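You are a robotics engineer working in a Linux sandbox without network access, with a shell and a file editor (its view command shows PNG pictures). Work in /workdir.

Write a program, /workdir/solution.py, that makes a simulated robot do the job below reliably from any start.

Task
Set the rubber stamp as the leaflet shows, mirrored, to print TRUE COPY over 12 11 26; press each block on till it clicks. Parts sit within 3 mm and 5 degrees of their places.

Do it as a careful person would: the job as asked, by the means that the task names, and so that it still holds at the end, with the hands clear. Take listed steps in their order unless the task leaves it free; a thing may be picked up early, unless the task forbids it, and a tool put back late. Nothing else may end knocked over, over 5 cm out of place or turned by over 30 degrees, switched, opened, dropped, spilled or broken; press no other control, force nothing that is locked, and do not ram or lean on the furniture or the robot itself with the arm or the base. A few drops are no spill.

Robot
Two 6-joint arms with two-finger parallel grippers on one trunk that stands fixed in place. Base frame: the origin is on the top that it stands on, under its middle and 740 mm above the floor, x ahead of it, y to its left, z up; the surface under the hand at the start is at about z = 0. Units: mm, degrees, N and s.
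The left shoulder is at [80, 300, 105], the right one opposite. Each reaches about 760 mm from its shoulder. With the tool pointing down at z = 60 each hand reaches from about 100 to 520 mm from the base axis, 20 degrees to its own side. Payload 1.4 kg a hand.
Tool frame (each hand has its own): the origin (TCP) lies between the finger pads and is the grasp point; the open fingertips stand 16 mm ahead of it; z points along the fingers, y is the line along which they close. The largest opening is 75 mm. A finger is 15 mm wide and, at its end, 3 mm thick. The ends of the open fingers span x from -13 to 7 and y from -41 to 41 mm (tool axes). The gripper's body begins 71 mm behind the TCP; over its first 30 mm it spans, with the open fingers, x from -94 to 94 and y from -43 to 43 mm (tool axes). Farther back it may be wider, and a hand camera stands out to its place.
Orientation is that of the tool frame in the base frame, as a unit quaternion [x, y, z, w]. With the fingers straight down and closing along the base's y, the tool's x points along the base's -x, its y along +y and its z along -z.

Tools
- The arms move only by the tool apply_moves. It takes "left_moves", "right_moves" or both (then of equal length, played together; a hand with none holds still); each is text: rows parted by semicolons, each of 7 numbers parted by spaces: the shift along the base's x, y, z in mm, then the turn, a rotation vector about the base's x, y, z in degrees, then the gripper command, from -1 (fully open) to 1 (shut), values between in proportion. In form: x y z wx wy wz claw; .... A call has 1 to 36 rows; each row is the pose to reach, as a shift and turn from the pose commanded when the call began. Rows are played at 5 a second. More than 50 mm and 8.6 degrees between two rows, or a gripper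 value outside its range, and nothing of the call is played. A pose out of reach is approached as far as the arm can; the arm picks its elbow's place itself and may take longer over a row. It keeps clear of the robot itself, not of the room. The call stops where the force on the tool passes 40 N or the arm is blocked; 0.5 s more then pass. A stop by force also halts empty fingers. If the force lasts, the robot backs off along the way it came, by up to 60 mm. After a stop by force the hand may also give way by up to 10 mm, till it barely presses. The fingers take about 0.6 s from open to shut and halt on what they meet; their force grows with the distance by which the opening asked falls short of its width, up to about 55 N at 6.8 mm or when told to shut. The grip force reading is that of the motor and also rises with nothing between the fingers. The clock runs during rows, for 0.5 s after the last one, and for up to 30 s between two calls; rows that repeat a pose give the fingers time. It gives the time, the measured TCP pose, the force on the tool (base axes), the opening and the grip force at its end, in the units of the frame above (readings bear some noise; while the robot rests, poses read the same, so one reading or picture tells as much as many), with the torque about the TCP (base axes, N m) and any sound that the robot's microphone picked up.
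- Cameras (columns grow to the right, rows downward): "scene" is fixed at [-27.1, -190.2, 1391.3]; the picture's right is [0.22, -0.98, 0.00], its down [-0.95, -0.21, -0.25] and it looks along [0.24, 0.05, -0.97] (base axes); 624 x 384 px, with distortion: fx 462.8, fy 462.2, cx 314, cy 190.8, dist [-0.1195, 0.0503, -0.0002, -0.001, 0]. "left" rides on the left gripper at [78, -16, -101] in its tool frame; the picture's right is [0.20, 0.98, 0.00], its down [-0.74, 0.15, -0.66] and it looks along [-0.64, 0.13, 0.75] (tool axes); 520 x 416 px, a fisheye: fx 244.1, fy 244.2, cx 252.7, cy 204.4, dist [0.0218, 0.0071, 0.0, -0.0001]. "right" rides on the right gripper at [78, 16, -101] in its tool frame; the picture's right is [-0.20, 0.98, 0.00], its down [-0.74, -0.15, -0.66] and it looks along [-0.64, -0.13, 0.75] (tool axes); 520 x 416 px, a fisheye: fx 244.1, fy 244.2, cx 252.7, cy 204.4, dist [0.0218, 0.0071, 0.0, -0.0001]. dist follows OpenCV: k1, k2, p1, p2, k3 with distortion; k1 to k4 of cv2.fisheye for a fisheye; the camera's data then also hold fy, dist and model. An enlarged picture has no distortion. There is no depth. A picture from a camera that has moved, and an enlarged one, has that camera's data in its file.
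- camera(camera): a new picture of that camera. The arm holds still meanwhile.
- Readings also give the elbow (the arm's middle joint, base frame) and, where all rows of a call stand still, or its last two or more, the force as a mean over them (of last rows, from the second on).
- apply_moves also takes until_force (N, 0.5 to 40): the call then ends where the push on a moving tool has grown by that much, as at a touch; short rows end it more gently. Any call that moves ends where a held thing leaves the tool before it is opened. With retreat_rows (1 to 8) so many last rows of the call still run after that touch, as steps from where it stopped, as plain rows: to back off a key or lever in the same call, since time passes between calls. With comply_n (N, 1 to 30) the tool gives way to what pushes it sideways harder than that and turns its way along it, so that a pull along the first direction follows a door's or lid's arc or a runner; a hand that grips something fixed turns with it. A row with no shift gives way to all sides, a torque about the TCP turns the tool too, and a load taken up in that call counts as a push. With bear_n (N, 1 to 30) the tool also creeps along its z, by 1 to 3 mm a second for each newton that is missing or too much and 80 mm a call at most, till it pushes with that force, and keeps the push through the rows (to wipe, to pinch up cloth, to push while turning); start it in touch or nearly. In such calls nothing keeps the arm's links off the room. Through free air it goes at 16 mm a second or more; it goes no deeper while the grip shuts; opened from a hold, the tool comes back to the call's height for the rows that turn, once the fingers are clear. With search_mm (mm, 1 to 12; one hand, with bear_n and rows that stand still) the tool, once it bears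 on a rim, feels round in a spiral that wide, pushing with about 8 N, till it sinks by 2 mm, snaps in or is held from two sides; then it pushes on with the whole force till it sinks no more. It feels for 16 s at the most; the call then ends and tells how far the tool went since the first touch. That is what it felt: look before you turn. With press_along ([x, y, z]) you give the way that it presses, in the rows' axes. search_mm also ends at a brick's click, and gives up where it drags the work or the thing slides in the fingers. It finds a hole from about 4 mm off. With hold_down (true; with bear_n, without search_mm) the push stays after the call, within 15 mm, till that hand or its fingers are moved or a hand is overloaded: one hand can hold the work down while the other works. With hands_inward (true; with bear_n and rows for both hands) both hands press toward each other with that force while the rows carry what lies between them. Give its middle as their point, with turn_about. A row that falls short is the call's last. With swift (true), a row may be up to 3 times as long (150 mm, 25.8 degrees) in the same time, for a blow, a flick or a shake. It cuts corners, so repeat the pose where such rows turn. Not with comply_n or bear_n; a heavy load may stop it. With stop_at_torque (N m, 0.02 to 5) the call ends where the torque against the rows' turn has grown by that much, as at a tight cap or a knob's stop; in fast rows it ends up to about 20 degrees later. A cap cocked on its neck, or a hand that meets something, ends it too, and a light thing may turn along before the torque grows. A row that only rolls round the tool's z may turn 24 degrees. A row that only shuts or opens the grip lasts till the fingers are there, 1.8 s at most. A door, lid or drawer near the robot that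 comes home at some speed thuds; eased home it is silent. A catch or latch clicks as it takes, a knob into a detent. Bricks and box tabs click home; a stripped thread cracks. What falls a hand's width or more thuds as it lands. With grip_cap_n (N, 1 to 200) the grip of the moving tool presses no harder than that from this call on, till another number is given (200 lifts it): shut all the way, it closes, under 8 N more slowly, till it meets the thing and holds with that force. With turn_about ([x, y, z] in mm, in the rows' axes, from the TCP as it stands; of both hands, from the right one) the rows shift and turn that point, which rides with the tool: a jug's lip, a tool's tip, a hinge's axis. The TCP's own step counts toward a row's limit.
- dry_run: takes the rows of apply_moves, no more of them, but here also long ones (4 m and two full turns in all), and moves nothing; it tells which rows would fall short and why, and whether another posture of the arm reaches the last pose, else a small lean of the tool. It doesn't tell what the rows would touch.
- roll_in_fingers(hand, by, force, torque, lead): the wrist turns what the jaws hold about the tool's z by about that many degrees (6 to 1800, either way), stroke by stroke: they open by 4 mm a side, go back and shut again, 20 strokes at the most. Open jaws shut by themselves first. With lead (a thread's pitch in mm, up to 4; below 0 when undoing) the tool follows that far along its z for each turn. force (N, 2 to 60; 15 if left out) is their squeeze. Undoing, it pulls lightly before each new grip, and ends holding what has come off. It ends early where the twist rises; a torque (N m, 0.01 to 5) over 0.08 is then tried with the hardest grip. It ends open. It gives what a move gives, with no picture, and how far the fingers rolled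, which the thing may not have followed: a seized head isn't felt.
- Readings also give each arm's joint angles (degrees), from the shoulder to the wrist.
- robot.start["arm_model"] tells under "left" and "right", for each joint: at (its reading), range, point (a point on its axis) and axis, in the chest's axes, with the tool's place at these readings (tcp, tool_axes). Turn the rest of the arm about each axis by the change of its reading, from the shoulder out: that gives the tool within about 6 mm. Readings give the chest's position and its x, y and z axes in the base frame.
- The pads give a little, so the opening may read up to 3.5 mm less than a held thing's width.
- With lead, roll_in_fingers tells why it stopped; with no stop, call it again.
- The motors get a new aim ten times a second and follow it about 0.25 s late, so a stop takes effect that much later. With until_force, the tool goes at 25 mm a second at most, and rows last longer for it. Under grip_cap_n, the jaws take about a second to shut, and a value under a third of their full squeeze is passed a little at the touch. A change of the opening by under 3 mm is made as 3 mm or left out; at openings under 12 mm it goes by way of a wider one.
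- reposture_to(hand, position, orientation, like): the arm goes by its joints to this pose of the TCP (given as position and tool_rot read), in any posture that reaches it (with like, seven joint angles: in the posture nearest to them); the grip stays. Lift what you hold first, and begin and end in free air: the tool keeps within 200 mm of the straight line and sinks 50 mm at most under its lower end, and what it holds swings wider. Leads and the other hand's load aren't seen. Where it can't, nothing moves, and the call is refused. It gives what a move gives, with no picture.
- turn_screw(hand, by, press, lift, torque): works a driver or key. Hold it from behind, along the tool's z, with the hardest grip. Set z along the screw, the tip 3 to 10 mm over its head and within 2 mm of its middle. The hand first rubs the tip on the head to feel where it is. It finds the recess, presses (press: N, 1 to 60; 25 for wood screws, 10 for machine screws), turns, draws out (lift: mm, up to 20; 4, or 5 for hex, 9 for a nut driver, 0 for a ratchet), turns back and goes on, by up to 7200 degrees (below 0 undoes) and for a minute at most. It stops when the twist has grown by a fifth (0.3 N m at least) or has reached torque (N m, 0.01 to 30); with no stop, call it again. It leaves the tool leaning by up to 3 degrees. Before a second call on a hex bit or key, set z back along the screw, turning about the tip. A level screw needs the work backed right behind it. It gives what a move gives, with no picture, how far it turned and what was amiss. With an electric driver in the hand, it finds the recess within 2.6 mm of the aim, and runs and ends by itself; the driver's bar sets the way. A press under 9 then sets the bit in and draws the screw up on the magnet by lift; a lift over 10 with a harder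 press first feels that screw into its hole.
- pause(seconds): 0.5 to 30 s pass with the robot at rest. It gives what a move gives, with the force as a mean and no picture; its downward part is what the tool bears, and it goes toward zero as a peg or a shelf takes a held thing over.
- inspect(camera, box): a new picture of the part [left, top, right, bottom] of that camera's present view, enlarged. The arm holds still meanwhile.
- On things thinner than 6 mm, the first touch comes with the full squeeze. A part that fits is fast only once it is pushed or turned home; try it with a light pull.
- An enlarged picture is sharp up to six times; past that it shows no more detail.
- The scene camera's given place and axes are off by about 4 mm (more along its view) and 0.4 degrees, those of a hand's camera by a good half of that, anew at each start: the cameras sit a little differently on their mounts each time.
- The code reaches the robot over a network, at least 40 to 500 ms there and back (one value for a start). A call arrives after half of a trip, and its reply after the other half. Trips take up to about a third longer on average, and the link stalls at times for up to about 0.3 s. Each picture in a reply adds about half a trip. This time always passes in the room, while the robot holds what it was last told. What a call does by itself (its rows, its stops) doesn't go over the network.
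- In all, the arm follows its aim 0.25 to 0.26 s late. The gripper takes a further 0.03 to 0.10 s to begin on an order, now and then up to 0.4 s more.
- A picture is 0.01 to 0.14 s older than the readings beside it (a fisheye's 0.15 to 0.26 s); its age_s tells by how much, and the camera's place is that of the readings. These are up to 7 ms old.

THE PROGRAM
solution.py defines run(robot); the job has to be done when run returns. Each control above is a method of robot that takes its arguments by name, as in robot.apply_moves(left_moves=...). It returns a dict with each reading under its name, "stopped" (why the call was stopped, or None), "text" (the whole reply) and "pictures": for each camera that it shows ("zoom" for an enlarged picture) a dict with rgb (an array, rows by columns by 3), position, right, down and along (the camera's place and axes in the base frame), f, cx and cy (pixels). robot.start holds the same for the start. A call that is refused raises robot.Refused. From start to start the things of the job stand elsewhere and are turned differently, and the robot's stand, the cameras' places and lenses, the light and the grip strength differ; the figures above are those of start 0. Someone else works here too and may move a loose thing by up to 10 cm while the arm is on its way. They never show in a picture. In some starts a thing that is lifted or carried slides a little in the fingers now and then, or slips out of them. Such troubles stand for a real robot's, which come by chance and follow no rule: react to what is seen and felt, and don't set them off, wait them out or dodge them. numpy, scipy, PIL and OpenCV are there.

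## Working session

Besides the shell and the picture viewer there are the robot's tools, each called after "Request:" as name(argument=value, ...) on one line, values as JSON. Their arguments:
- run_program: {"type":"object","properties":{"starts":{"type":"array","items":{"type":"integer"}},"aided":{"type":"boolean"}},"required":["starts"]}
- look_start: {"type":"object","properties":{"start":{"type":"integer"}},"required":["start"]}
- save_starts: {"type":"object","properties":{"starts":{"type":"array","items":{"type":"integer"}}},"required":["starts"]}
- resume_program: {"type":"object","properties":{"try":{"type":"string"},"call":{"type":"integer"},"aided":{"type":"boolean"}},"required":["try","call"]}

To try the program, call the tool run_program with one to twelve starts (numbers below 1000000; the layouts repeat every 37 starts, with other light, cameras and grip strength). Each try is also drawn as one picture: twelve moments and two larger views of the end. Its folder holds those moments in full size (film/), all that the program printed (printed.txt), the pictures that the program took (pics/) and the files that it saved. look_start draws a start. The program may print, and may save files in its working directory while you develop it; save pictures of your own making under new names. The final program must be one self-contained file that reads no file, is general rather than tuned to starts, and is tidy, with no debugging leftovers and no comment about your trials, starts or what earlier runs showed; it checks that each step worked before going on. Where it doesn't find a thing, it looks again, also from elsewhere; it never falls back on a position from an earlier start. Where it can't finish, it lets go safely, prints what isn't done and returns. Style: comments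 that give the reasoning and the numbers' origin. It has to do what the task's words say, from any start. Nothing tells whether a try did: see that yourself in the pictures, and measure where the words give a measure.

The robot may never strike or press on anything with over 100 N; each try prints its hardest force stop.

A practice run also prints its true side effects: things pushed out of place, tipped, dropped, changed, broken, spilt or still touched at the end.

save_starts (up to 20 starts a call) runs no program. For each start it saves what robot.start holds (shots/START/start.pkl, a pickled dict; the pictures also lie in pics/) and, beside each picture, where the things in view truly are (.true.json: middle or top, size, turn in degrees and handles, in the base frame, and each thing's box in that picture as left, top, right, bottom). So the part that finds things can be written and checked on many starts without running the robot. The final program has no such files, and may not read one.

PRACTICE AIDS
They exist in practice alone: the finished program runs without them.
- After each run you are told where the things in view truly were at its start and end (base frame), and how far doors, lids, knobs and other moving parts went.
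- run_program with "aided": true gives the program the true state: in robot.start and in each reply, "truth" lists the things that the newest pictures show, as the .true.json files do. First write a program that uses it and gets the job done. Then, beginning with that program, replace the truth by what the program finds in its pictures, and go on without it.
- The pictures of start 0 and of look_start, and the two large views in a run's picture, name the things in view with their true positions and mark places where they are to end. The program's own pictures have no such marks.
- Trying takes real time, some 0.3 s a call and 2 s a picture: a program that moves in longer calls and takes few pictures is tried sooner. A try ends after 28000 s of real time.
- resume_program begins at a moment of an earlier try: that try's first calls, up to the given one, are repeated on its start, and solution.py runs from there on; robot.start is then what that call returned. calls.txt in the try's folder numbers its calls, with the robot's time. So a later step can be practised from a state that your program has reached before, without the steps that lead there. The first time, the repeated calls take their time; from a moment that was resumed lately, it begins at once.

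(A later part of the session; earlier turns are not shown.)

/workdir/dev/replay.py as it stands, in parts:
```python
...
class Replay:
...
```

```bash
cd /workdir/dev; cat p6_plan.py p7_job.py; cat wrap.py build.sh exp.py replay.py dv.py
```

```text
# ------------------------------------------------------------------------------------------------
# Choosing grips, places to put a block down, and places to look from
# ------------------------------------------------------------------------------------------------

HOVER = 32.0        # height over a grip from which it is looked at; a held block clears the others there
HEADINGS = np.arange(0.0, 360, 15)
# Near the table the camera allows a lean of 49 degrees and the fingers' rail one of -36.
TIP_LEANS = (43, 38, 33, -32, -28, -23)
# A block stands up by itself from any tilt below atan(7.5 / 9) = 40 degrees.
LET_GO_TILTS = (16, 22, 28)


class Grip:
    """A way to hold a block: the arm, the tool's pose in the block's frame, and the block's width."""

    def __init__(self, arm, T, heading=0.0, lean=0.0):
        self.arm, self.T, self.heading, self.lean = arm, T, heading, lean
        self.room = 0.0
        self.width = 2 * np.abs(T[:3, 1]) @ (BLOCK + RELIEF / 2 * UP)

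    def joint_room(self, blocks, lift=HOVER):
        tools = blocks @ self.T
        return np.minimum(*(self.arm.joint_room(inverse(self.arm.side, shifted(tools, h * UP))) for h in (0, lift)))

    def clearance(self, blocks, without, heights=(0, HOVER / 2, HOVER)):
        tools = np.reshape(blocks @ self.T, (-1, 4, 4))
        q = np.concatenate([inverse(self.arm.side, shifted(tools, h * UP)) for h in heights])
        return self.arm.clearance(np.nan_to_num(q), without).reshape(len(heights), -1).min(0)


def table_grips(arms, T, leans, skews=(0,), heights=(4,)):
    """Grips on a resting block across either pair of its upright faces.

    skews: degrees by which they are out of square; closing, the fingers then turn the block.
    heights: of the fingers' lowest corner over what the block rests on.
    """
    up = np.abs(T[2, :3]).argmax()
    across = T[:3, (up + 1) % 3]
    grips = []
    for skew, height, lean, arm, quarter in itertools.product(skews, heights, leans, arms, range(4)):
        heading = math.degrees(math.atan2(across[1], across[0])) + 90 * quarter + skew
        sine = math.sin(math.radians(lean))
        tip = T[:3, 3] + spin(2, heading) @ [-3 * sine, 0, height + 6 * abs(sine) - BLOCK[up]]
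        grips.append(Grip(arm, inv(T) @ hand(tip, heading, lean), heading, lean))
    return grips


def tipping_grips(arms, T, leans=TIP_LEANS):
    """The face that the hand leans toward ends on top: the glyph's, unless the block stands on that."""
    return [g for g in table_grips(arms, T, leans) if T[2, 2] < -0.7 or g.T[2, 2] < -0.2]


def has_neighbour(index):
    """Whether the block that is set just before this one stands next to it (on its +x side)."""
    return norm(STUDS[index] - STUDS[index - 1]) < 20


def setting_grips(arms, mount, index):
    """Grips on an upright block, across the row, with which an arm can set it in this place."""
    depth = 7.0                                 # of the fingers' ends below the body's top
    grips = []
    for lean, arm, heading in itertools.product((0, 10, -10, 20, -20, 30, -30, 38, 45), arms, (0, 180)):
        # The wedge's edges open by 10 degrees (camera side) and 37; 1.5 mm must stay to the neighbour.
        toward, edge = np.radians((lean, 10) if heading == 0 else (-lean, 37))
        reach = 6 * math.cos(toward) + (depth + 6 * math.sin(toward)) * math.tan(edge + toward)
        aside = max(reach - 7, 0) if has_neighbour(index) else 0
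        grip = Grip(arm, hand(np.array([-aside, 0, BLOCK[2] - depth]), heading, lean), heading, lean)
        goal = mount @ seat(index)
        if aside < 5 and grip.joint_room(goal, 40) > 4 and grip.clearance(goal, None, (25, 40))[0] > 0:
            grips.append(grip)
    return grips


def usable(grips, block, margin=0):
    """Those of the grips that can be taken on the block where it is; each notes its clearance."""
    grips = [grip for grip in grips if grip.joint_room(block.T) > 4]
    for grip in grips:
        grip.room = grip.clearance(block.T, block)[0]
    return [grip for grip in grips if grip.room > margin]


def on_table(R):
    """The pose, over the origin, of a block that is turned so and just touches the table."""
    return pose(R, (0, 0, np.abs(R[2]) @ BLOCK + RELIEF * max(-R[2, 2], 0)))


def carry_choices(arms, block):
    """Ways to carry a block, the better groups first.

    Each is a grip, the change of its lean on the way, the block's whole turn till it rests, and a cost.
    """
    def distinct(grips, cost):
        chosen = []
        for grip in sorted(grips, key=cost):
            if not any(g.arm is grip.arm and abs((g.heading - grip.heading + 180) % 360 - 180) < 40 for g in chosen):
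                chosen.append(grip)
        return [(grip, cost(grip) + 0.03 * max(3 - grip.room, 0)) for grip in chosen]

    if not block.upright:
        grips = distinct(usable(tipping_grips(arms, block.T), block),
                         lambda g: (max(TIP_LEANS) - g.lean if g.lean > 0 else g.lean - min(TIP_LEANS)) / 200)
        yield [(grip, np.sign(grip.lean) * (tilt - 90), np.sign(grip.lean) * -90, cost + (tilt / 45) ** 4)
               for grip, cost in grips for tilt in LET_GO_TILTS]
    # It stands already, or cannot be stood up from here: carry it level to where more can be done.
    grips = usable(table_grips(arms, block.T, (0, 12, -12, 24, -24, 36, 44)), block)
    yield [(grip, 0, 0, cost) for grip, cost in distinct(grips, lambda g: abs(g.lean) / 300 + 0.1 * abs(g.T[2, 1]))]
    # Hemmed in: take it askew or higher up, and spend some of the margins.
    grips = usable(table_grips(arms, block.T, (0, 12, -12, 24, -24, 36, -32), (0, 15, -15, 30, -30, 42), (4, 8)), block, -3)
    yield [(grip, 0, 0, cost) for grip, cost in distinct(grips, lambda g: (g.width - 4 * min(g.room, 3)) / 30)]


def plan_carry(arms, block, spots, final_grips):
    """A grip, a pose to let the block go in, and the pose it will then rest in; None if there is none.

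    The carry brings the block nearer to one of the final grips. Costs count in carries still needed.
    """
    room = arms[0].room
    points = np.c_[spots, np.zeros(len(spots))]
    others = np.array([b.at[:2] for b in room.blocks if b is not block] + [(1e4, 0)])
    gaps = np.minimum(norm(spots[:, None] - others).min(1), 10 + box_distance(points, *room.stand_boxes()[0]))
    pockets = ball_distance(points, np.array([arms[0].root, arms[1].root, MAST[0, :3]]) * [1, 1, 0], 0)
    spot_costs = norm(spots - block.at[:2]) / 2500 + 0.01 * np.maximum(60 - gaps, 0) + np.maximum(200 - pockets, 0) / 200
    spot, yaw = grid(np.nonzero((gaps > 34) & (room.distance(points + 50 * UP, block) > 20))[0], HEADINGS).T
    spot = spot.astype(int)
    for choices in carry_choices(arms, block):
        plans = []
        for choice in choices:
            plans += rate_puts(block, choice, flat(*spots[spot].T, yaw), spot_costs[spot], final_grips,
                               min((plan[0] for plan in plans), default=9))
        for cost, grip, put, rest in sorted(plans, key=lambda plan: plan[0])[:8]:
            over_block, over_put = (inverse(grip.arm.side, shifted(T @ grip.T, HOVER * UP)) for T in (block.T, put))
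            if grip.arm.route(REST, over_block, False) and grip.arm.route(over_block, over_put, True):
                note('   put', round(cost, 2), grip.arm.side, 'lean', grip.lean, 'room', round(grip.room, 1), 'to', put[:3, 3], 'up', put[2, :3]) #dev
                return grip, put, rest
    return None


def rate_puts(block, choice, places, place_costs, final_grips, to_beat):
    """The best few places for one way of carrying, as cost, grip, pose to let go in and pose at rest."""
    grip, turn, whole, cost = choice
    if not -33 <= grip.lean + turn <= 44 or cost > to_beat:
        return []
    axis = spin(2, grip.heading)[:, 1]
    puts, rests = (on_table(rot(axis * angle) @ block.T[:3, :3]) for angle in (turn, whole))
    upright = rests[2, 2] > 0.9
    sequels = final_grips if upright else tipping_grips([grip.arm, grip.arm.other], rests, (38, -28))
    joints = grip.joint_room(places @ puts)
    keep = joints > 6
    if not keep.any():
        return []
    puts, rests = places[keep] @ puts, places[keep] @ rests
    # The block lands some degrees off, so the next grip needs room in its joints too.
    ahead = np.array([np.minimum(g.joint_room(rests), 20) - upright * abs(g.lean) / 8 for g in sequels])
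    nearest = np.min([norm(rests[:, :2, 3] - g.arm.root[:2]) for g in sequels], 0)
    follows = ahead.max(0) > 6
    costs = (cost + place_costs[keep] + 0.01 * np.maximum(15 - joints[keep], 0) + (not upright)
             + np.where(follows, 0.02 * (20 - ahead.max(0)), 1 + nearest / 500))
    # Clearances take longest to work out, so they are tried on the cheapest places first.
    plans, order = [], np.argsort(costs)[:800]
    for part in np.array_split(order, len(order) // 40 + 1):
        if costs[part[0]] > min([to_beat] + [plan[0] for plan in plans]):
            break
        clear = grip.clearance(puts[part], block, (0, HOVER))
        total = costs[part] + 0.03 * np.maximum(6 - clear, 0) + 9 * (clear < 2)
        for k, sequel in enumerate(sequels):
            these = (ahead[:, part].argmax(0) == k) & follows[part]
            if these.any():
                total[these] += sequel.clearance(rests[part[these]], block, (0, HOVER)) < 2
        plans += [(total[k], grip, puts[part[k]], rests[part[k]]) for k in np.argsort(total)[:2] if total[k] < 9]
    return plans


def viewpoints(arm, point, distances, margin):
    """Joint angles from which the camera has a free and steep view of a point, with their costs."""
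    heading, lean, distance = grid(HEADINGS, (0, -12, 12, -24, 24), distances).T
    tools = hand(point, heading, lean)
    tools = shifted(tools, -distance[:, None] * tools[:, :3, 2])
    q = inverse(arm.side, tools)
    eyes = place(tools, arm.eye[:3, 3])
    steep = unit(eyes - point)[:, 2]
    keep = np.nonzero((arm.joint_room(q) > 5) & (steep > 0.7))[0]
    if not len(keep):
        return q[keep], steep[keep]
    sight = point + unit(eyes[keep] - point)[:, None] * np.linspace(24, 150, 10)[:, None]
    open_view = np.min([box_distance(sight, *box) for box in arm.room.stand_boxes()], (0, 2))
    clear = arm.clearance(q[keep]) > margin
    costs = distance[keep] / 100 + np.abs(steep[keep] - 0.92) * 4 + 0.2 * np.maximum(14 - open_view, 0)
    return q[keep][clear], costs[clear]
# ------------------------------------------------------------------------------------------------
# The job
# ------------------------------------------------------------------------------------------------

CELLS = grid(np.arange(-125, 726, 25), np.arange(-675, 676, 25), [0])   # the table within reach
CELLS = CELLS[np.abs(norm(np.abs(CELLS[:, :2] - [ARM_ROOT[0], 0]) + [0, ARM_ROOT[1]]) - 350) < 290]
WIDE = (100, 0, 410, 310)       # the part of a hand camera's picture that the gripper leaves free


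class Job:
    def __init__(self, robot):
        self.robot = robot
        self.room, self.calibration = Room(), Calibration()
        self.arms = [Arm(robot, side, self.calibration, self.room) for side in SIDES]
        self.arms[0].other, self.arms[1].other = self.arms[::-1]
        self.unseen = np.ones(len(CELLS))           # falls each time a cell has been in view
        self.bare = np.zeros(len(CELLS), bool)      # the cell has shown the table's colour
        self.interest = np.ones(len(CELLS))

    # Getting to know the room

    def scene(self):
        rows, columns = self.robot.start['pictures']['scene']['rgb'].shape[:2]
        picture = self.robot.inspect(camera='scene', box=[0, 0, columns, rows])['pictures']['zoom']
        view = View(picture, camera_pose(picture))
        view.covered = draw_balls(view, MAST[:-3, :3], MAST[:-3, 3], 3)
        for arm in self.arms:
            centres, radii = arm_balls(arm.side, arm.q, arm.width)
            view.covered |= draw_balls(view, centres[:len(LIMBS)], radii[:len(LIMBS)], 8)
            view.covered |= draw_hand(view, arm.side, arm.T, arm.width, 12)
        return view

    def find_stand(self):
        """Finds mount and leaflet roughly. The arms hide much, so it looks before and after they draw back."""
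        views = [self.scene()]
        for arm in self.arms:
            arm.learn_fingertips()
            arm.travel(REST)
        views.append(self.scene())
        for group in (views, *([arm] for arm in self.arms)):
            if group is not views:
                group = [group[0].picture((52, 0, 468, 416))]
            mount, score = find_mount(group)
            note('mount', mount[:3, 3], yaw_of(mount), score) #dev
            # The leaflet stands some 300 mm behind one of the mount's long sides and faces it.
            sides = [mount, mount @ pose(spin(2, 180))]
            found = [find_leaflet(group, (*place(T, [0, 310, 0])[:2], yaw_of(T)), (132, 132, 32)) for T in sides]
            k = int(found[1][1] > found[0][1])
            note('leaflet', found[k][0][:3, 3], yaw_of(found[k][0]), found[k][1]) #dev
            if score > 0.1 and found[k][1] > 0.35:
                self.room.mount, self.room.leaflet = sides[k], found[k][0]
                self.calibration.guess_mount(sides[k])
                return
        raise Trouble('the mount and its leaflet were not found')

    def calibrate(self, arm):
        """Looks at the studs from postures that differ as much as may be in the wrist."""
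        used, good = [], 0
        while good < 4 and len(used) < 8:
            q, costs = viewpoints(arm, self.room.mount[:3, 3], (90, 140, 200, 270), 35 if good < 2 else 20)
            if not len(q):
                break
            spread = norm((q[:, None] - np.array(used or [REST])) * [1, 1, 1, 1.5, 1.5, 0.5]).min(1)
            used.append(q[np.argmin(costs - (np.minimum(spread, 70) / 25 if used else 0))])
            arm.travel(used[-1])
            doubt = 8 if good > 1 else 20 if good else 44
            view = arm.zoom(place(self.room.mount, CORNERS * [*PLATE + doubt, 0]))
            mount = search_studs(view, self.room.mount, doubt, doubt / 4 + 1)
            for _ in range(2):
                fit = fit_mount(view, mount, self.room.filled, (20, 20, 20, 6, 6, 6))
                mount = fit.T
            note('calib', arm.side, used[-1], round(fit.support, 2), round(fit.error, 2)) #dev
            if fit.support > 0.7:
                if (inv(self.room.mount) @ mount)[0, 0] < 0:
                    self.calibration.guess_mount(flat(*mount[:2, 3], yaw_of(mount)))
                good += arm.learn_mount(view, fit)[1]
        note('calibrated', arm.side, self.calibration.x[Calibration.FIRST[arm.side]:][:16], self.calibration.x[-3:]) #dev
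        return good

    def obstacles(self):
        leaflet = [(self.room.leaflet @ SHEET @ pose(p=(0, 148, 0)), np.array([215, 152, 5.0])),
                   (self.room.leaflet, np.array([215, 100, 8.0]))]
        return self.room.stand_boxes() + leaflet + [(pose(p=arm.root), np.array([45, 45, 105.0])) for arm in self.arms]

    def sweep(self, view):
        """Brings the list of loose blocks up to date with a view; gives the patch of each that it shows."""
        room = self.room
        known = view.outline(place(room.leaflet, LEAFLET), 4 * view.scale(room.leaflet[:3, 3]))
        known |= view.outline(place(room.mount, grid([-79, 79], [-37, 37], [0, 20])))
        known |= draw_balls(view, MAST[:8, :3], MAST[:8, 3], 0)
        seen = view.shows(CELLS, 10) & (norm(CELLS - view.eye) < 620) & ~hidden(view.eye, CELLS + UP, self.obstacles())
        self.unseen[seen] *= 0.15
        self.bare[seen] |= view.sample(view.table, view.pixels(CELLS[seen])) > 0.5
        patches = {}
        for point, pixels in find_blobs(view, block_mask(view) & ~known):
            ring = cv2.dilate(pixels.astype(np.uint8), np.ones((9, 9))).astype(bool) & ~pixels & ~view.covered
            border = pixels[[0, -1]].any() or pixels[:, [0, -1]].any()
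            if border or view.table[ring].mean() < 0.25 or norm(CELLS - point).min() > 40 or norm(point - view.eye) > 650:
                continue
            loose = [b for b in room.blocks if b not in patches and norm(b.at - point) < 20]
            block = min(loose, key=lambda b: norm(b.at - point), default=None)
            if block is None:
                block = Block(point)
                room.blocks.append(block)
                note('   new block', point) #dev
            elif not block.known:
                block.T[:3, 3] = point
            patches[block] = pixels
        for block in [b for b in room.blocks if b not in patches]:
            probes = block.at + 5 * CORNERS
            if view.shows(probes, 4).all() and view.sample(view.table, view.pixels(probes)).mean() > 0.8:
                note('   block gone', block.at, block.glyph) #dev
                self.forget(block)
        return patches

    def forget(self, block):
        """A block is not where it was. It will not be far, so the search starts anew from there."""
        if block in self.room.blocks:
            self.room.blocks.remove(block)
        self.unseen[:] = np.maximum(self.unseen, np.exp(-(norm(CELLS - block.at) / 250) ** 2))
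        self.interest = 0.02 + np.exp(-(norm(CELLS - block.at) / 150) ** 2)

    def missing(self):
        return len(PLACES) - len(self.room.filled) - len(self.room.blocks)

    def survey(self):
        """One more wide look, from where it shows most of the table that has not been seen."""
        best = (0, None, None)
        weights = self.unseen * self.interest
        for arm in self.arms:
            q = np.array([(swing, *posture, 90, roll) for swing in range(-100, 141, 20) for roll in (-90, 0, 90)
                          for posture in ((-32, 68, 80), (-8, 75, 82), (18, 92, 82), (40, 118, 60))], float)
            q = q[arm.clearance(q) > 25]
            for angles, camera in zip(q, forward(arm.side, q) @ arm.eye):
                pixels = lens_pixels(arm.lens, place(inv(camera), CELLS))
                shown = np.nonzero((np.abs(pixels - [255, 110]) < [140, 100]).all(1) & (norm(CELLS - camera[:3, 3]) < 560))[0]
                gain = weights[shown][~hidden(camera[:3, 3], CELLS[shown] + UP, self.obstacles())].sum()
                gain /= 1 + np.abs(angles - arm.q).max() / 400
                if gain > best[0]:
                    best = gain, arm, angles, shown
        gain, arm, angles, shown = best
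        note('survey', arm.side, angles, round(gain, 1), 'missing', self.missing()) #dev
        self.unseen[shown] *= 0.7
        arm.travel(angles)
        view = arm.picture(WIDE)
        self.sweep(view)
        return view

    def get_ready(self):
        self.find_stand()
        for arm in sorted(self.arms, key=lambda arm: norm(arm.root - self.room.mount[:3, 3])):
            self.calibrate(arm)
        self.interest = 0.05 + np.exp(-(norm(CELLS - self.room.mount[:3, 3]) / 330) ** 2)
        self.place_leaflet()
        for _ in range(12):
            if self.missing() > 0:
                self.survey()

    def place_leaflet(self):
        """The scene camera's error leaves the leaflet 30 mm in doubt; a calibrated hand camera does better."""
        leaflet = self.room.leaflet
        for arm in sorted(self.arms, key=lambda arm: -np.abs(arm.q - REST).max()):
            q = np.array([(swing, shoulder, 85, 60, 90, 0) for swing in range(-40, 81, 10) for shoulder in (-30, -10)], float)
            q = q[arm.clearance(q) > 40]
            offs = [np.abs(lens_pixels(arm.lens, place(inv(camera) @ leaflet, LEAFLET)) - [255, 130]).max()
                    for camera in forward(arm.side, q) @ arm.eye]
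            if len(q):
                arm.travel(q[np.argmin(offs)])
                view = arm.picture(WIDE)
                found, score = find_leaflet([view], (*leaflet[:2, 3], yaw_of(leaflet)), (48, 48, 8))
                note('leaflet', found[:3, 3], yaw_of(found), score) #dev
                if score > 0.35:
                    self.room.leaflet = found
                    self.sweep(view)
                    return

    # Handling one block

    def look_at(self, block):
        """Measures how a block lies, and reads its glyph if that is up."""
        options = []
        for arm in self.arms:
            q, costs = viewpoints(arm, block.at, (55, 90, 140, 200), 10)
            reach = norm(block.at[:2] - arm.root[:2])
            costs = costs + np.abs(q - arm.q).max(1, initial=0) / 120 + abs(reach - 300) / 200
            # After a failure another side is tried.
            costs += block.failures * np.random.default_rng(block.failures).random(len(q))
            options += [(cost, arm, angles) for cost, angles in zip(costs, q)]
        if not options:
            raise Trouble('a block cannot be looked at')
        _, arm, angles = min(options, key=lambda option: option[0])
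        arm.travel(angles)
        view = arm.zoom(block.at + CORNERS * [42, 42, 10])
        patches = self.sweep(view)
        if block not in patches:
            if block in self.room.blocks:
                raise Trouble('a block is not plain to see')
            return
        fit = resting_block(view, patches[block])
        if fit is None:
            raise Trouble('how a block lies is not plain')
        block.T, block.known = arm.learn_table(view, fit), True
        note('look', arm.side, block.at, 'up', block.T[2, :3], round(fit.support, 2), round(fit.error, 2)) #dev
        if block.upright:
            reading = read_glyph(view, block.T)
            if reading is None:
                block.known = False
                raise Trouble('a glyph cannot be read')
            block.glyph, block.T = reading

    def find_again(self, view, T, sigma, boxes=()):
        """Fits a block that should be within some millimetres of T; None if it is not."""
        fits = []
        for shift in sorted(grid([0, -3.5, 3.5], [0, -3.5, 3.5], [0]), key=norm):
            start = shifted(T, view.camera[:3, :3] @ shift)
            fits.append(fit_block(view, fit_block(view, start, sigma, (2.5, 1.6, 1.0), boxes).T, sigma, (0.8, 0.5, 0.4), boxes))
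            if fits[-1].support > 0.85:
                break
        fit = max(fits, key=lambda fit: fit.support - fit.error)
        note('   again', len(fits), round(fit.support, 2), round(fit.error, 2), twist(inv(T) @ fit.T), np.sqrt(np.diag(fit.covariance))) #dev
        return fit if fit.support > 0.6 else None

    def pick(self, block, grip):
        arm = grip.arm
        arm.travel(inverse(arm.side, shifted(block.T @ grip.T, HOVER * UP)))
        view = arm.zoom(block.at + 22 * CORNERS)
        others = [box for b in self.room.blocks if b is not block for box in block_boxes(b.T)]
        fit = self.find_again(view, block.T, (3, 3, 3, 3, 3, 3), others)
        if fit is None or face_doubt(view, fit.T, view.red & view.outline(place(fit.T, CORNERS * 11.5))) > 0.9:
            block.known = False
            raise Trouble('a block is no longer as it was seen')
        block.T = arm.learn_table(view, fit)
        goal = block.T @ grip.T
        arm.slide(shifted(goal, HOVER * 0.6 * UP), goal, step=10)
        arm.settle(goal, 1.3)
        arm.fingers(0.0)
        arm.load, arm.held = block, inv(arm.T @ arm.eye) @ block.T
        self.room.blocks.remove(block)
        note('   gripped', twist(inv(goal) @ arm.T)) #dev
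        if not -4.5 < arm.width - grip.width < 1.5:
            raise Trouble('the fingers did not close on the block as they should')
        arm.slide(shifted(arm.T, HOVER * UP))

    def let_go(self, arm, rest):
        block, arm.load = arm.load, None
        block.T, block.known = rest, False
        self.room.blocks.append(block)
        arm.fingers(OPEN)
        arm.slide(shifted(arm.T, HOVER * UP))

    def carry(self, block, grip, put, rest):
        """Takes a block and lets it go in the pose put, with an edge or a face on the table."""
        arm = grip.arm
        self.pick(block, grip)
        goal = put @ arm.grip
        arm.travel(inverse(arm.side, shifted(goal, HOVER * UP)))
        arm.slide(shifted(goal, 4 * UP))
        arm.slide(shifted(goal, -1.5 * UP), step=4)
        self.let_go(arm, rest)

    def spots(self, block):
        """Places on the table with bare table all round them."""
        bare = CELLS[self.bare, :2]
        ringed = (norm(bare[:, None] - bare) < 40).sum(1) >= 8
        return np.concatenate([bare[ringed & (bare[:, 0] > 90)], [block.at[:2]]])


# ---- development only
import pickle, time, traceback
np.set_printoptions(precision=2, suppress=True, linewidth=220)
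_LOG = []
def note(*a): print('[%d]' % len(_LOG), *a)
class Recorder:
    def __init__(s, robot):
        s.robot = robot; s.start = robot.start; s.Refused = robot.Refused
    def __getattr__(s, name):
        def call(**kw):
            r = getattr(s.robot, name)(**kw)
            light = dict(r)
            if r.get('pictures'):
                light['pictures'] = {k: dict(p, rgb=cv2.imencode('.png', np.ascontiguousarray(p['rgb']))[1].tobytes()) for k, p in r['pictures'].items()}
            _LOG.append((name, kw, light))
            if 'sound' in r or 'click' in r['text'] or 'thud' in r['text']: note('   SOUND', r.get('sound'), [l for l in r['text'].split('\n') if 'click' in l or 'thud' in l])
            return r
        return call
_run = run
def run(robot):
    t = time.time()
    try: _run(Recorder(robot))
    except Exception: print(traceback.format_exc())
    finally:
        if type(robot).__name__ != 'Replay': pickle.dump((robot.start, _LOG), open('log.pkl', 'wb'))
        print('calls', len(_LOG), 'real s', round(time.time() - t), 'cpu', round(time.process_time()))
#!/bin/bash
# build.sh dev [extra.py] | build.sh final
cd /workdir/dev
if [ "$1" = final ]; then
  for f in p[0-9]*.py; do cat $f; echo; echo; done | grep -v '#dev$' | sed -e :a -e '/^\n*$/{$d;N;ba' -e '}' > ../solution.py
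else
  (for f in p[0-9]*.py $2; do cat $f; echo; echo; done; cat wrap.py) > ../solution.py
fi
python3 -m py_compile ../solution.py && wc -l ../solution.py
def run(robot):
    job=Job(robot); job.get_ready()
    rng=np.random.default_rng(1)
    for arm in job.arms:
      for b in sorted(job.room.blocks,key=lambda b:math.atan2(*(b.at-arm.root)[1::-1])):
        try:
            q,c=viewpoints(arm,b.at,(55,90,140),15)
            if not len(q): continue
            arm.travel(q[rng.integers(len(q))])
            view=arm.zoom(b.at+CORNERS*[42,42,10]); p=job.sweep(view)
            if b in p:
                fit=resting_block(view,p[b])
                if fit: b.T=arm.learn_table(view,fit); b.known=True; note('look',arm.side,b.at)
            if rng.random()<0.3:
                for k in range(5):
                    arm.slide(shifted(arm.T,rng.normal(0,3,3)))
        except Trouble as t: note('TROUBLE',t)
"""python3 replay.py RUN [file]: runs solution.py against the recorded replies. Also importable: load(run)."""
import pickle,sys,glob,numpy as np,cv2
class Done(BaseException): pass
class Replay:
    replay=True
    class Refused(Exception): pass
    def __init__(s,run,stop=10**9):
        s.start,s.log=pickle.load(open(glob.glob(f'/workdir/runs/{run}*/log.pkl')[0],'rb')); s.k=0; s.stop=stop
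    def __getattr__(s,name):
        def call(**kw):
            if s.k>=min(len(s.log),s.stop): raise Done()
            n,k,r=s.log[s.k]; s.k+=1
            if n!=name or set(k)!=set(kw): print('REPLAY DIVERGES at',s.k,n,name); raise Done()
            return unpack(r)
        return call
def unpack(r):
    r=dict(r)
    if r.get('pictures'): r['pictures']={c:dict(p,rgb=cv2.imdecode(np.frombuffer(p['rgb'],np.uint8),1)) for c,p in r['pictures'].items()}
    return r
if __name__=='__main__':
    exec(compile(open('/workdir/solution.py').read(),'solution.py','exec'))
    try: run(Replay(sys.argv[1],int(sys.argv[2]) if len(sys.argv)>2 else 10**9))
    except Done: pass
import pickle,glob,json,time,sys,os
for _f in sorted(glob.glob('/workdir/dev/p[0-9]*.py')): exec(compile(open(_f).read(),_f,'exec'))
np.set_printoptions(precision=2,suppress=True,linewidth=200)
def sheet(ims,path='/tmp/m.png',cols=6,size=300):
    ims=[cv2.resize(np.clip(i,0,255).astype(np.uint8),(size,int(size*i.shape[0]/i.shape[1])),interpolation=cv2.INTER_AREA) for i in ims]
    h=max(i.shape[0] for i in ims);ims=[np.vstack([i,np.zeros((h-i.shape[0],size,3),np.uint8)]) for i in ims]
    while len(ims)%cols: ims.append(ims[0]*0)
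    cv2.imwrite(path,np.vstack([np.hstack(ims[k:k+cols]) for k in range(0,len(ims),cols)])[...,::-1])
def dots(im,uv,col=(255,0,255),r=1):
    for u in uv:
        if abs(u).max()<5000: cv2.circle(im,(int(round(u[0]*16)),int(round(u[1]*16))),int(r*16),col,-1,cv2.LINE_AA,4)
    return im
def note(*a): print(*a)
```

```bash
cd /workdir/dev; ls ../runs; cat > /tmp/a.py <<'E'
exec(open('dv.py').read())
from replay import *
R=Replay('011_start0')
print(len(R.log))
for k in (2,5,40,41,42,43):
    n,kw,r=R.log[k]; print(k,n,{a:(b if len(str(b))<300 else str(b)[:300]) for a,b in kw.items()}); print(r['text']); print([x for x in r]); print()
E
python3 - < /tmp/a.py; grep -v "^\[[0-9]*\]    play" ../runs/011_start9/printed.txt | head -90
```

```text
002_start0
003_start0
005_start0
006_start0
006_start2
007_start0
008_start10
008_start12
008_start14
008_start18
008_start21
008_start3
008_start5
008_start8
009_start0
010_start0
011_start0
011_start22
011_start3
011_start9
136
2 apply_moves {'right_moves': '-7.747 -0.502 18.333 -0.031 -2.894 0.008 0.067; -21.425 -1.251 44.131 -0.087 -7.248 0.016 0.067; -37.653 -2.002 68.114 -0.154 -11.705 0.017 0.067; -55.783 -2.726 89.455 -0.232 -16.162 0.011 0.067; -75.445 -3.416 108.012 -0.319 -20.619 -0.002 0.067; -96.262 -4.067 123.690 -0.417 -25.075 -0.021 0.067;'}
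time: 3.1
left_position: [397.2, 294.9, 114.6]
left_tool_rot: [-0.001, 1.0, -0.004, -0.005]
left_wrist_force: [0.4, 0.5, -0.8]
left_ft_torque: [0.0, 0.0, 0.02]
left_width: 75.1
left_finger_force: 0.1
left_joint angles: [0.6, 25.0, 0.0, 76.5, 79.1, 89.5, 0.7]
left_elbow: [192.0, 298.9, 344.1]
right_position: [246.6, -299.9, 268.6]
right_tool_rot: [-0.001, 0.955, 0.001, 0.296]
right_wrist_force: [0.4, 0.2, 1.1]
right_ft_torque: [0.01, 0.03, -0.01]
right_width: 35.0
right_finger_force: 0.0
right_joint angles: [-0.2, -29.5, 0.0, 94.7, 80.4, 89.7, -0.2]
right_elbow: [-49.9, -300.0, 334.9]
right joints allow a turn about the tool's z of: [130.0, -130.0]
chest position: [-0.1, 0.2, 105.1]
chest axes: [[1.0, 0.0, 0.0], [0.0, 1.0, 0.0], [0.0, 0.0, 1.0]]
['stopped', 'text', 'time', 'left_position', 'left_tool_rot', 'left_wrist_force', 'left_ft_torque', 'left_width', 'left_finger_force', 'left_joint angles', 'left_elbow', 'right_position', 'right_tool_rot', 'right_wrist_force', 'right_ft_torque', 'right_width', 'right_finger_force', 'right_joint angles', 'right_elbow', "right joints allow a turn about the tool's z of", 'chest position', 'chest axes', 'pictures']

5 inspect {'camera': 'scene', 'box': [0, 0, 624, 384]}
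0.93 times; it has an f, cx and cy of its own
['stopped', 'text', '0.93 times; it has an f, cx and cy of its own', 'pictures']

40 apply_moves {'right_moves': '-2.183 -0.553 -1.480 -0.027 -0.014 -0.001 0.067; -2.183 -0.553 -1.480 -0.027 -0.014 -0.001 0.067'}
time: 89.2
left_position: [242.9, 301.7, 271.2]
left_tool_rot: [-0.022, 0.954, -0.005, 0.3]
left_wrist_force: [-0.3, -1.1, 2.0]
left_ft_torque: [0.02, 0.03, 0.0]
left_width: 35.0
left_finger_force: 0.0
left_joint angles: [-1.5, -30.3, 0.0, 94.6, 80.8, 89.3, 1.3]
left_elbow: [-52.9, 296.9, 333.1]
right_position: [228.6, -377.8, 110.3]
right_tool_rot: [0.267, 0.96, 0.048, -0.067]
right_wrist_force: [1.1, -0.7, 1.6]
right_ft_torque: [-0.01, -0.03, -0.02]
right_width: 35.0
right_finger_force: 0.1
right_joint angles: [-28.5, -1.2, 0.0, 111.4, 78.6, 86.4, 2.4]
right_elbow: [73.1, -307.0, 369.1]
right joints allow a turn about the tool's z of: [120.0, -130.0]
chest position: [-0.1, 0.2, 105.1]
chest axes: [[1.0, 0.0, 0.0], [0.0, 1.0, 0.0], [0.0, 0.0, 1.0]]
['stopped', 'text', 'time', 'left_position', 'left_tool_rot', 'left_wrist_force', 'left_ft_torque', 'left_width', 'left_finger_force', 'left_joint angles', 'left_elbow', 'right_position', 'right_tool_rot', 'right_wrist_force', 'right_ft_torque', 'right_width', 'right_finger_force', 'right_joint angles', 'right_elbow', "right joints allow a turn about the tool's z of", 'chest position', 'chest axes', 'pictures']

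41 apply_moves {'right_moves': '1.780 0.159 -0.853 0.018 0.010 0.001 0.067; 1.780 0.159 -0.853 0.018 0.010 0.001 0.067'}
time: 90.2
left_position: [242.9, 301.7, 271.2]
left_tool_rot: [-0.022, 0.954, -0.005, 0.3]
left_wrist_force: [0.5, 0.2, 0.9]
left_ft_torque: [0.03, 0.03, 0.01]
left_width: 35.0
left_finger_force: 0.0
left_joint angles: [-1.5, -30.3, 0.0, 94.6, 80.8, 89.3, 1.3]
left_elbow: [-52.9, 296.9, 333.1]
right_position: [228.8, -377.6, 110.1]
right_tool_rot: [0.267, 0.96, 0.048, -0.067]
right_wrist_force: [0.7, -0.7, 1.2]
right_ft_torque: [-0.02, 0.0, 0.01]
right_width: 35.0
right_finger_force: 0.0
right_joint angles: [-28.4, -1.2, 0.0, 111.4, 78.6, 86.4, 2.4]
right_elbow: [73.1, -307.0, 369.1]
right joints allow a turn about the tool's z of: [120.0, -130.0]
chest position: [-0.1, 0.2, 105.1]
chest axes: [[1.0, 0.0, 0.0], [0.0, 1.0, 0.0], [0.0, 0.0, 1.0]]
['stopped', 'text', 'time', 'left_position', 'left_tool_rot', 'left_wrist_force', 'left_ft_torque', 'left_width', 'left_finger_force', 'left_joint angles', 'left_elbow', 'right_position', 'right_tool_rot', 'right_wrist_force', 'right_ft_torque', 'right_width', 'right_finger_force', 'right_joint angles', 'right_elbow', "right joints allow a turn about the tool's z of", 'chest position', 'chest axes', 'pictures']

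42 apply_moves {'right_moves': '4.202 2.627 -0.239 0.193 -0.933 6.262 0.067; 8.665 5.385 -0.495 0.393 -1.843 12.526 0.067; 13.394 8.321 -0.761 0.599 -2.732 18.794 0.067; 18.385 11.484 -1.031 0.813 -3.601 25.064 0.067; 23.632 14.923 -1.298 1.032 -4.451 31.337 0.067; 29.119 18.688 -1.555 1.258 -5.282 37.612 0.067; 34.826 22.827 -1.7'}
time: 95.9
left_position: [242.9, 301.7, 271.2]
left_tool_rot: [-0.022, 0.954, -0.005, 0.3]
left_wrist_force: [0.9, -1.1, 1.7]
left_ft_torque: [0.0, 0.07, 0.01]
left_width: 35.0
left_finger_force: 0.1
left_joint angles: [-1.5, -30.3, 0.0, 94.6, 80.8, 89.3, 1.3]
left_elbow: [-52.9, 296.9, 333.1]
right_position: [344.5, -199.8, 111.5]
right_tool_rot: [0.861, -0.507, -0.019, -0.033]
right_wrist_force: [-1.6, -1.9, -0.6]
right_ft_torque: [-0.03, 0.01, -0.01]
right_width: 35.0
right_finger_force: 0.1
right_joint angles: [25.6, 3.7, 0.0, 103.3, 71.0, 86.1, -93.4]
right_elbow: [92.8, -284.1, 368.0]
right joints allow a turn about the tool's z of: [220.0, -20.0]
chest position: [-0.1, 0.2, 105.1]
chest axes: [[1.0, 0.0, 0.0], [0.0, 1.0, 0.0], [0.0, 0.0, 1.0]]
['stopped', 'text', 'time', 'left_position', 'left_tool_rot', 'left_wrist_force', 'left_ft_torque', 'left_width', 'left_finger_force', 'left_joint angles', 'left_elbow', 'right_position', 'right_tool_rot', 'right_wrist_force', 'right_ft_torque', 'right_width', 'right_finger_force', 'right_joint angles', 'right_elbow', "right joints allow a turn about the tool's z of", 'chest position', 'chest axes', 'pictures']

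43 inspect {'camera': 'right', 'box': [187, 53, 317, 184]}
3.32 times; it has an f, cx and cy of its own
['stopped', 'text', '3.32 times; it has an f, cx and cy of its own', 'pictures']

[2]    learn right [ 2.47 -1.52] 1.2
[2]    learn right [-1.34 -0.84] 2.8
[4]    learn left [0.47 0.61] 0.1
[4]    learn left [-0.65  0.4 ] 0.7
[6] mount [ 308. -148.   82.] -76.0 0.5309297
[6] leaflet [636.79 -26.34   0.  ] -78.22222222222223 0.742943084310505
[8] calib right [  1.94 -15.59 113.13  75.07  67.1  108.44] 0.99 0.19
[8]    learn right [ -9.99 -12.19  -4.42  -0.7    0.53  -0.53] 0.4
[11] calib right [ 65.25  -2.74 102.3   82.77 113.89 -84.25] 0.95 0.17
[11]    learn right [4.1  1.62 0.11 1.28 0.89 0.2 ] 4.8
[13] calib right [34.85 -0.44 90.17 80.38 96.82 34.26] 0.89 0.16
[13]    learn right [ 2.14  0.99 -0.26 -0.3   0.53 -0.11] 6.9
[15] calib right [ 30.97   0.24  89.43  81.64  81.69 -43.4 ] 0.95 0.16
[15]    learn right [-0.47 -0.82 -0.2  -0.82 -0.25 -0.26] 4.2
[15] calibrated right [ 0.03  1.09 -1.02  0.16  0.34 -0.74 -0.41 -0.69 -0.73  0.25  0.88 -1.18 -5.04  0.02  0.23  0.22] [ 301.14 -142.91  -75.79]
[18] calib left [ 57.01  40.23  37.42  81.87  77.2  -30.67] 0.42 0.27
[20] calib left [64.09 35.96 45.   76.22 97.64 17.55] 0.31 0.28
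[22] calib left [ 59.23  35.36  46.05  75.4   83.65 -14.47] 0.3 0.19
[24] calib left [61.67 34.11 48.2  73.7  90.68  1.53] 0.34 0.25
[26] calib left [ 57.01  40.23  37.42  81.87  77.2  -30.67] 0.37 0.25
[28] calib left [ 57.01  40.23  37.42  81.87  77.2  -30.67] 0.4 0.24
[30] calib left [ 57.01  40.23  37.42  81.87  77.2  -30.67] 0.37 0.24
[32] calib left [ 57.01  40.23  37.42  81.87  77.2  -30.67] 0.37 0.22
[32] calibrated left [ 0.    0.    0.    0.    0.    0.    0.    0.    0.    0.    0.09  0.87 -1.05 -0.02  0.03 -0.12] [ 301.14 -142.91  -75.79]
[34] leaflet [666.13 -34.34   0.  ] -80.44444444444446 0.5072006042509851
[34]    new block [441.47  65.2    8.  ]
[34]    new block [ 414.66 -106.88    8.  ]
[34]    new block [ 409.27 -320.34    8.  ]
[34]    new block [ 524.8  -120.95    8.  ]
[34]    new block [ 533.41 -243.62    8.  ]
[34] survey left [80. -8. 75. 82. 90. 90.] 95.8 missing 9
[36]    new block [ 172.67 -276.4     8.  ]
[36]    new block [ 233.96 -304.61    8.  ]
[36]    new block [ 341.16 -353.5     8.  ]
[36]    new block [156.47 -19.65   8.  ]
[36]    new block [280.32 164.09   8.  ]
[36]    block gone [ 414.66 -106.88    8.  ] None
[36]    block gone [ 524.8  -120.95    8.  ] None
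[36] survey right [20. -8. 75. 82. 90.  0.] 60.1 missing 6
[39]    new block [ 342.98 -330.98    8.  ]
[39]    new block [326.33  54.21   8.  ]
[39]    new block [ 375.58 -250.07    8.  ]
[39]    new block [ 404.25 -294.48    8.  ]
[39]    new block [399.99 -83.78   8.  ]
[39]    new block [413.02  76.29   8.  ]
[39]    new block [491.74 -90.35   8.  ]
[39]    new block [ 501.92 -200.04    8.  ]
[39]    block gone [441.47  65.2    8.  ] None
[39]    block gone [ 409.27 -320.34    8.  ] None
[39]    block gone [ 533.41 -243.62    8.  ] None
[39]    block gone [ 341.16 -353.5     8.  ] None
[39] survey right [-20.  -8.  75.  82.  90.  90.] 55.5 missing 2
[41]    new block [ 315.11 -282.55    8.  ]
[41] survey right [-20.  18.  92.  82.  90.  90.] 9.9 missing 1
[43]    new block [ 218.16 -246.53    8.  ]
[43]    block gone [ 172.67 -276.4     8.  ] None
[43]    block gone [ 233.96 -304.61    8.  ] None
[43] survey right [-20.  18.  92.  82.  90.  90.] 42.8 missing 2
[45] survey left [60. -8. 75. 82. 90.  0.] 13.8 missing 2
[48]    new block [273.57  -4.29   8.  ]
[48]    new block [344.63  20.37   8.  ]
[48]    new block [440.37  41.59   8.  ]
[48]    new block [ 169.96 -277.04    8.  ]
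[48]    new block [ 228.74 -309.52    8.  ]
[48]    new block [ 417.29 -137.86    8.  ]
[48]    new block [ 529.01 -150.4     8.  ]
[48]    block gone [326.33  54.21   8.  ] None
[48]    block gone [399.99 -83.78   8.  ] None
[48]    block gone [413.02  76.29   8.  ] None
[48]    block gone [491.74 -90.35   8.  ] None
[48]    block gone [ 501.92 -200.04    8.  ] None
[48]    block gone [ 217.43 -246.72    8.  ] None
[48] survey left [60. -8. 75. 82. 90.  0.] 39.5 missing 1
[50] survey right [-20.  18.  92.  82.  90.   0.] 13.7 missing 1
[53]    new block [ 222.6  -245.63    8.  ]
[53]    block gone [ 227.61 -309.84    8.  ] None
[53] survey right [-20.  18.  92.  82.  90.   0.] 40.6 missing 1
[55] survey left [ 80.  -8.  75.  82.  90. -90.] 15.9 missing 1
[58]    new block [ 406.03 -382.4     8.  ]
[58]    new block [ 384.4  -337.38    8.  ]
[58]    new block [ 359.75 -357.57    8.  ]
[58]    new block [ 335.77 -420.09    8.  ]
[58]    new block [ 210.99 -315.12    8.  ]
[58]    block gone [ 371.8  -247.93    8.  ] None
[58]    block gone [ 400.52 -293.7     8.  ] None
[58]    block gone [ 222.6  -245.63    8.  ] None
[61]    block gone [ 335.77 -420.09    8.  ] None
[63]    block gone [ 406.03 -382.4     8.  ] None
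[63]    block gone [ 384.4  -337.38    8.  ] None
[63]    block gone [ 359.75 -357.57    8.  ] None
```

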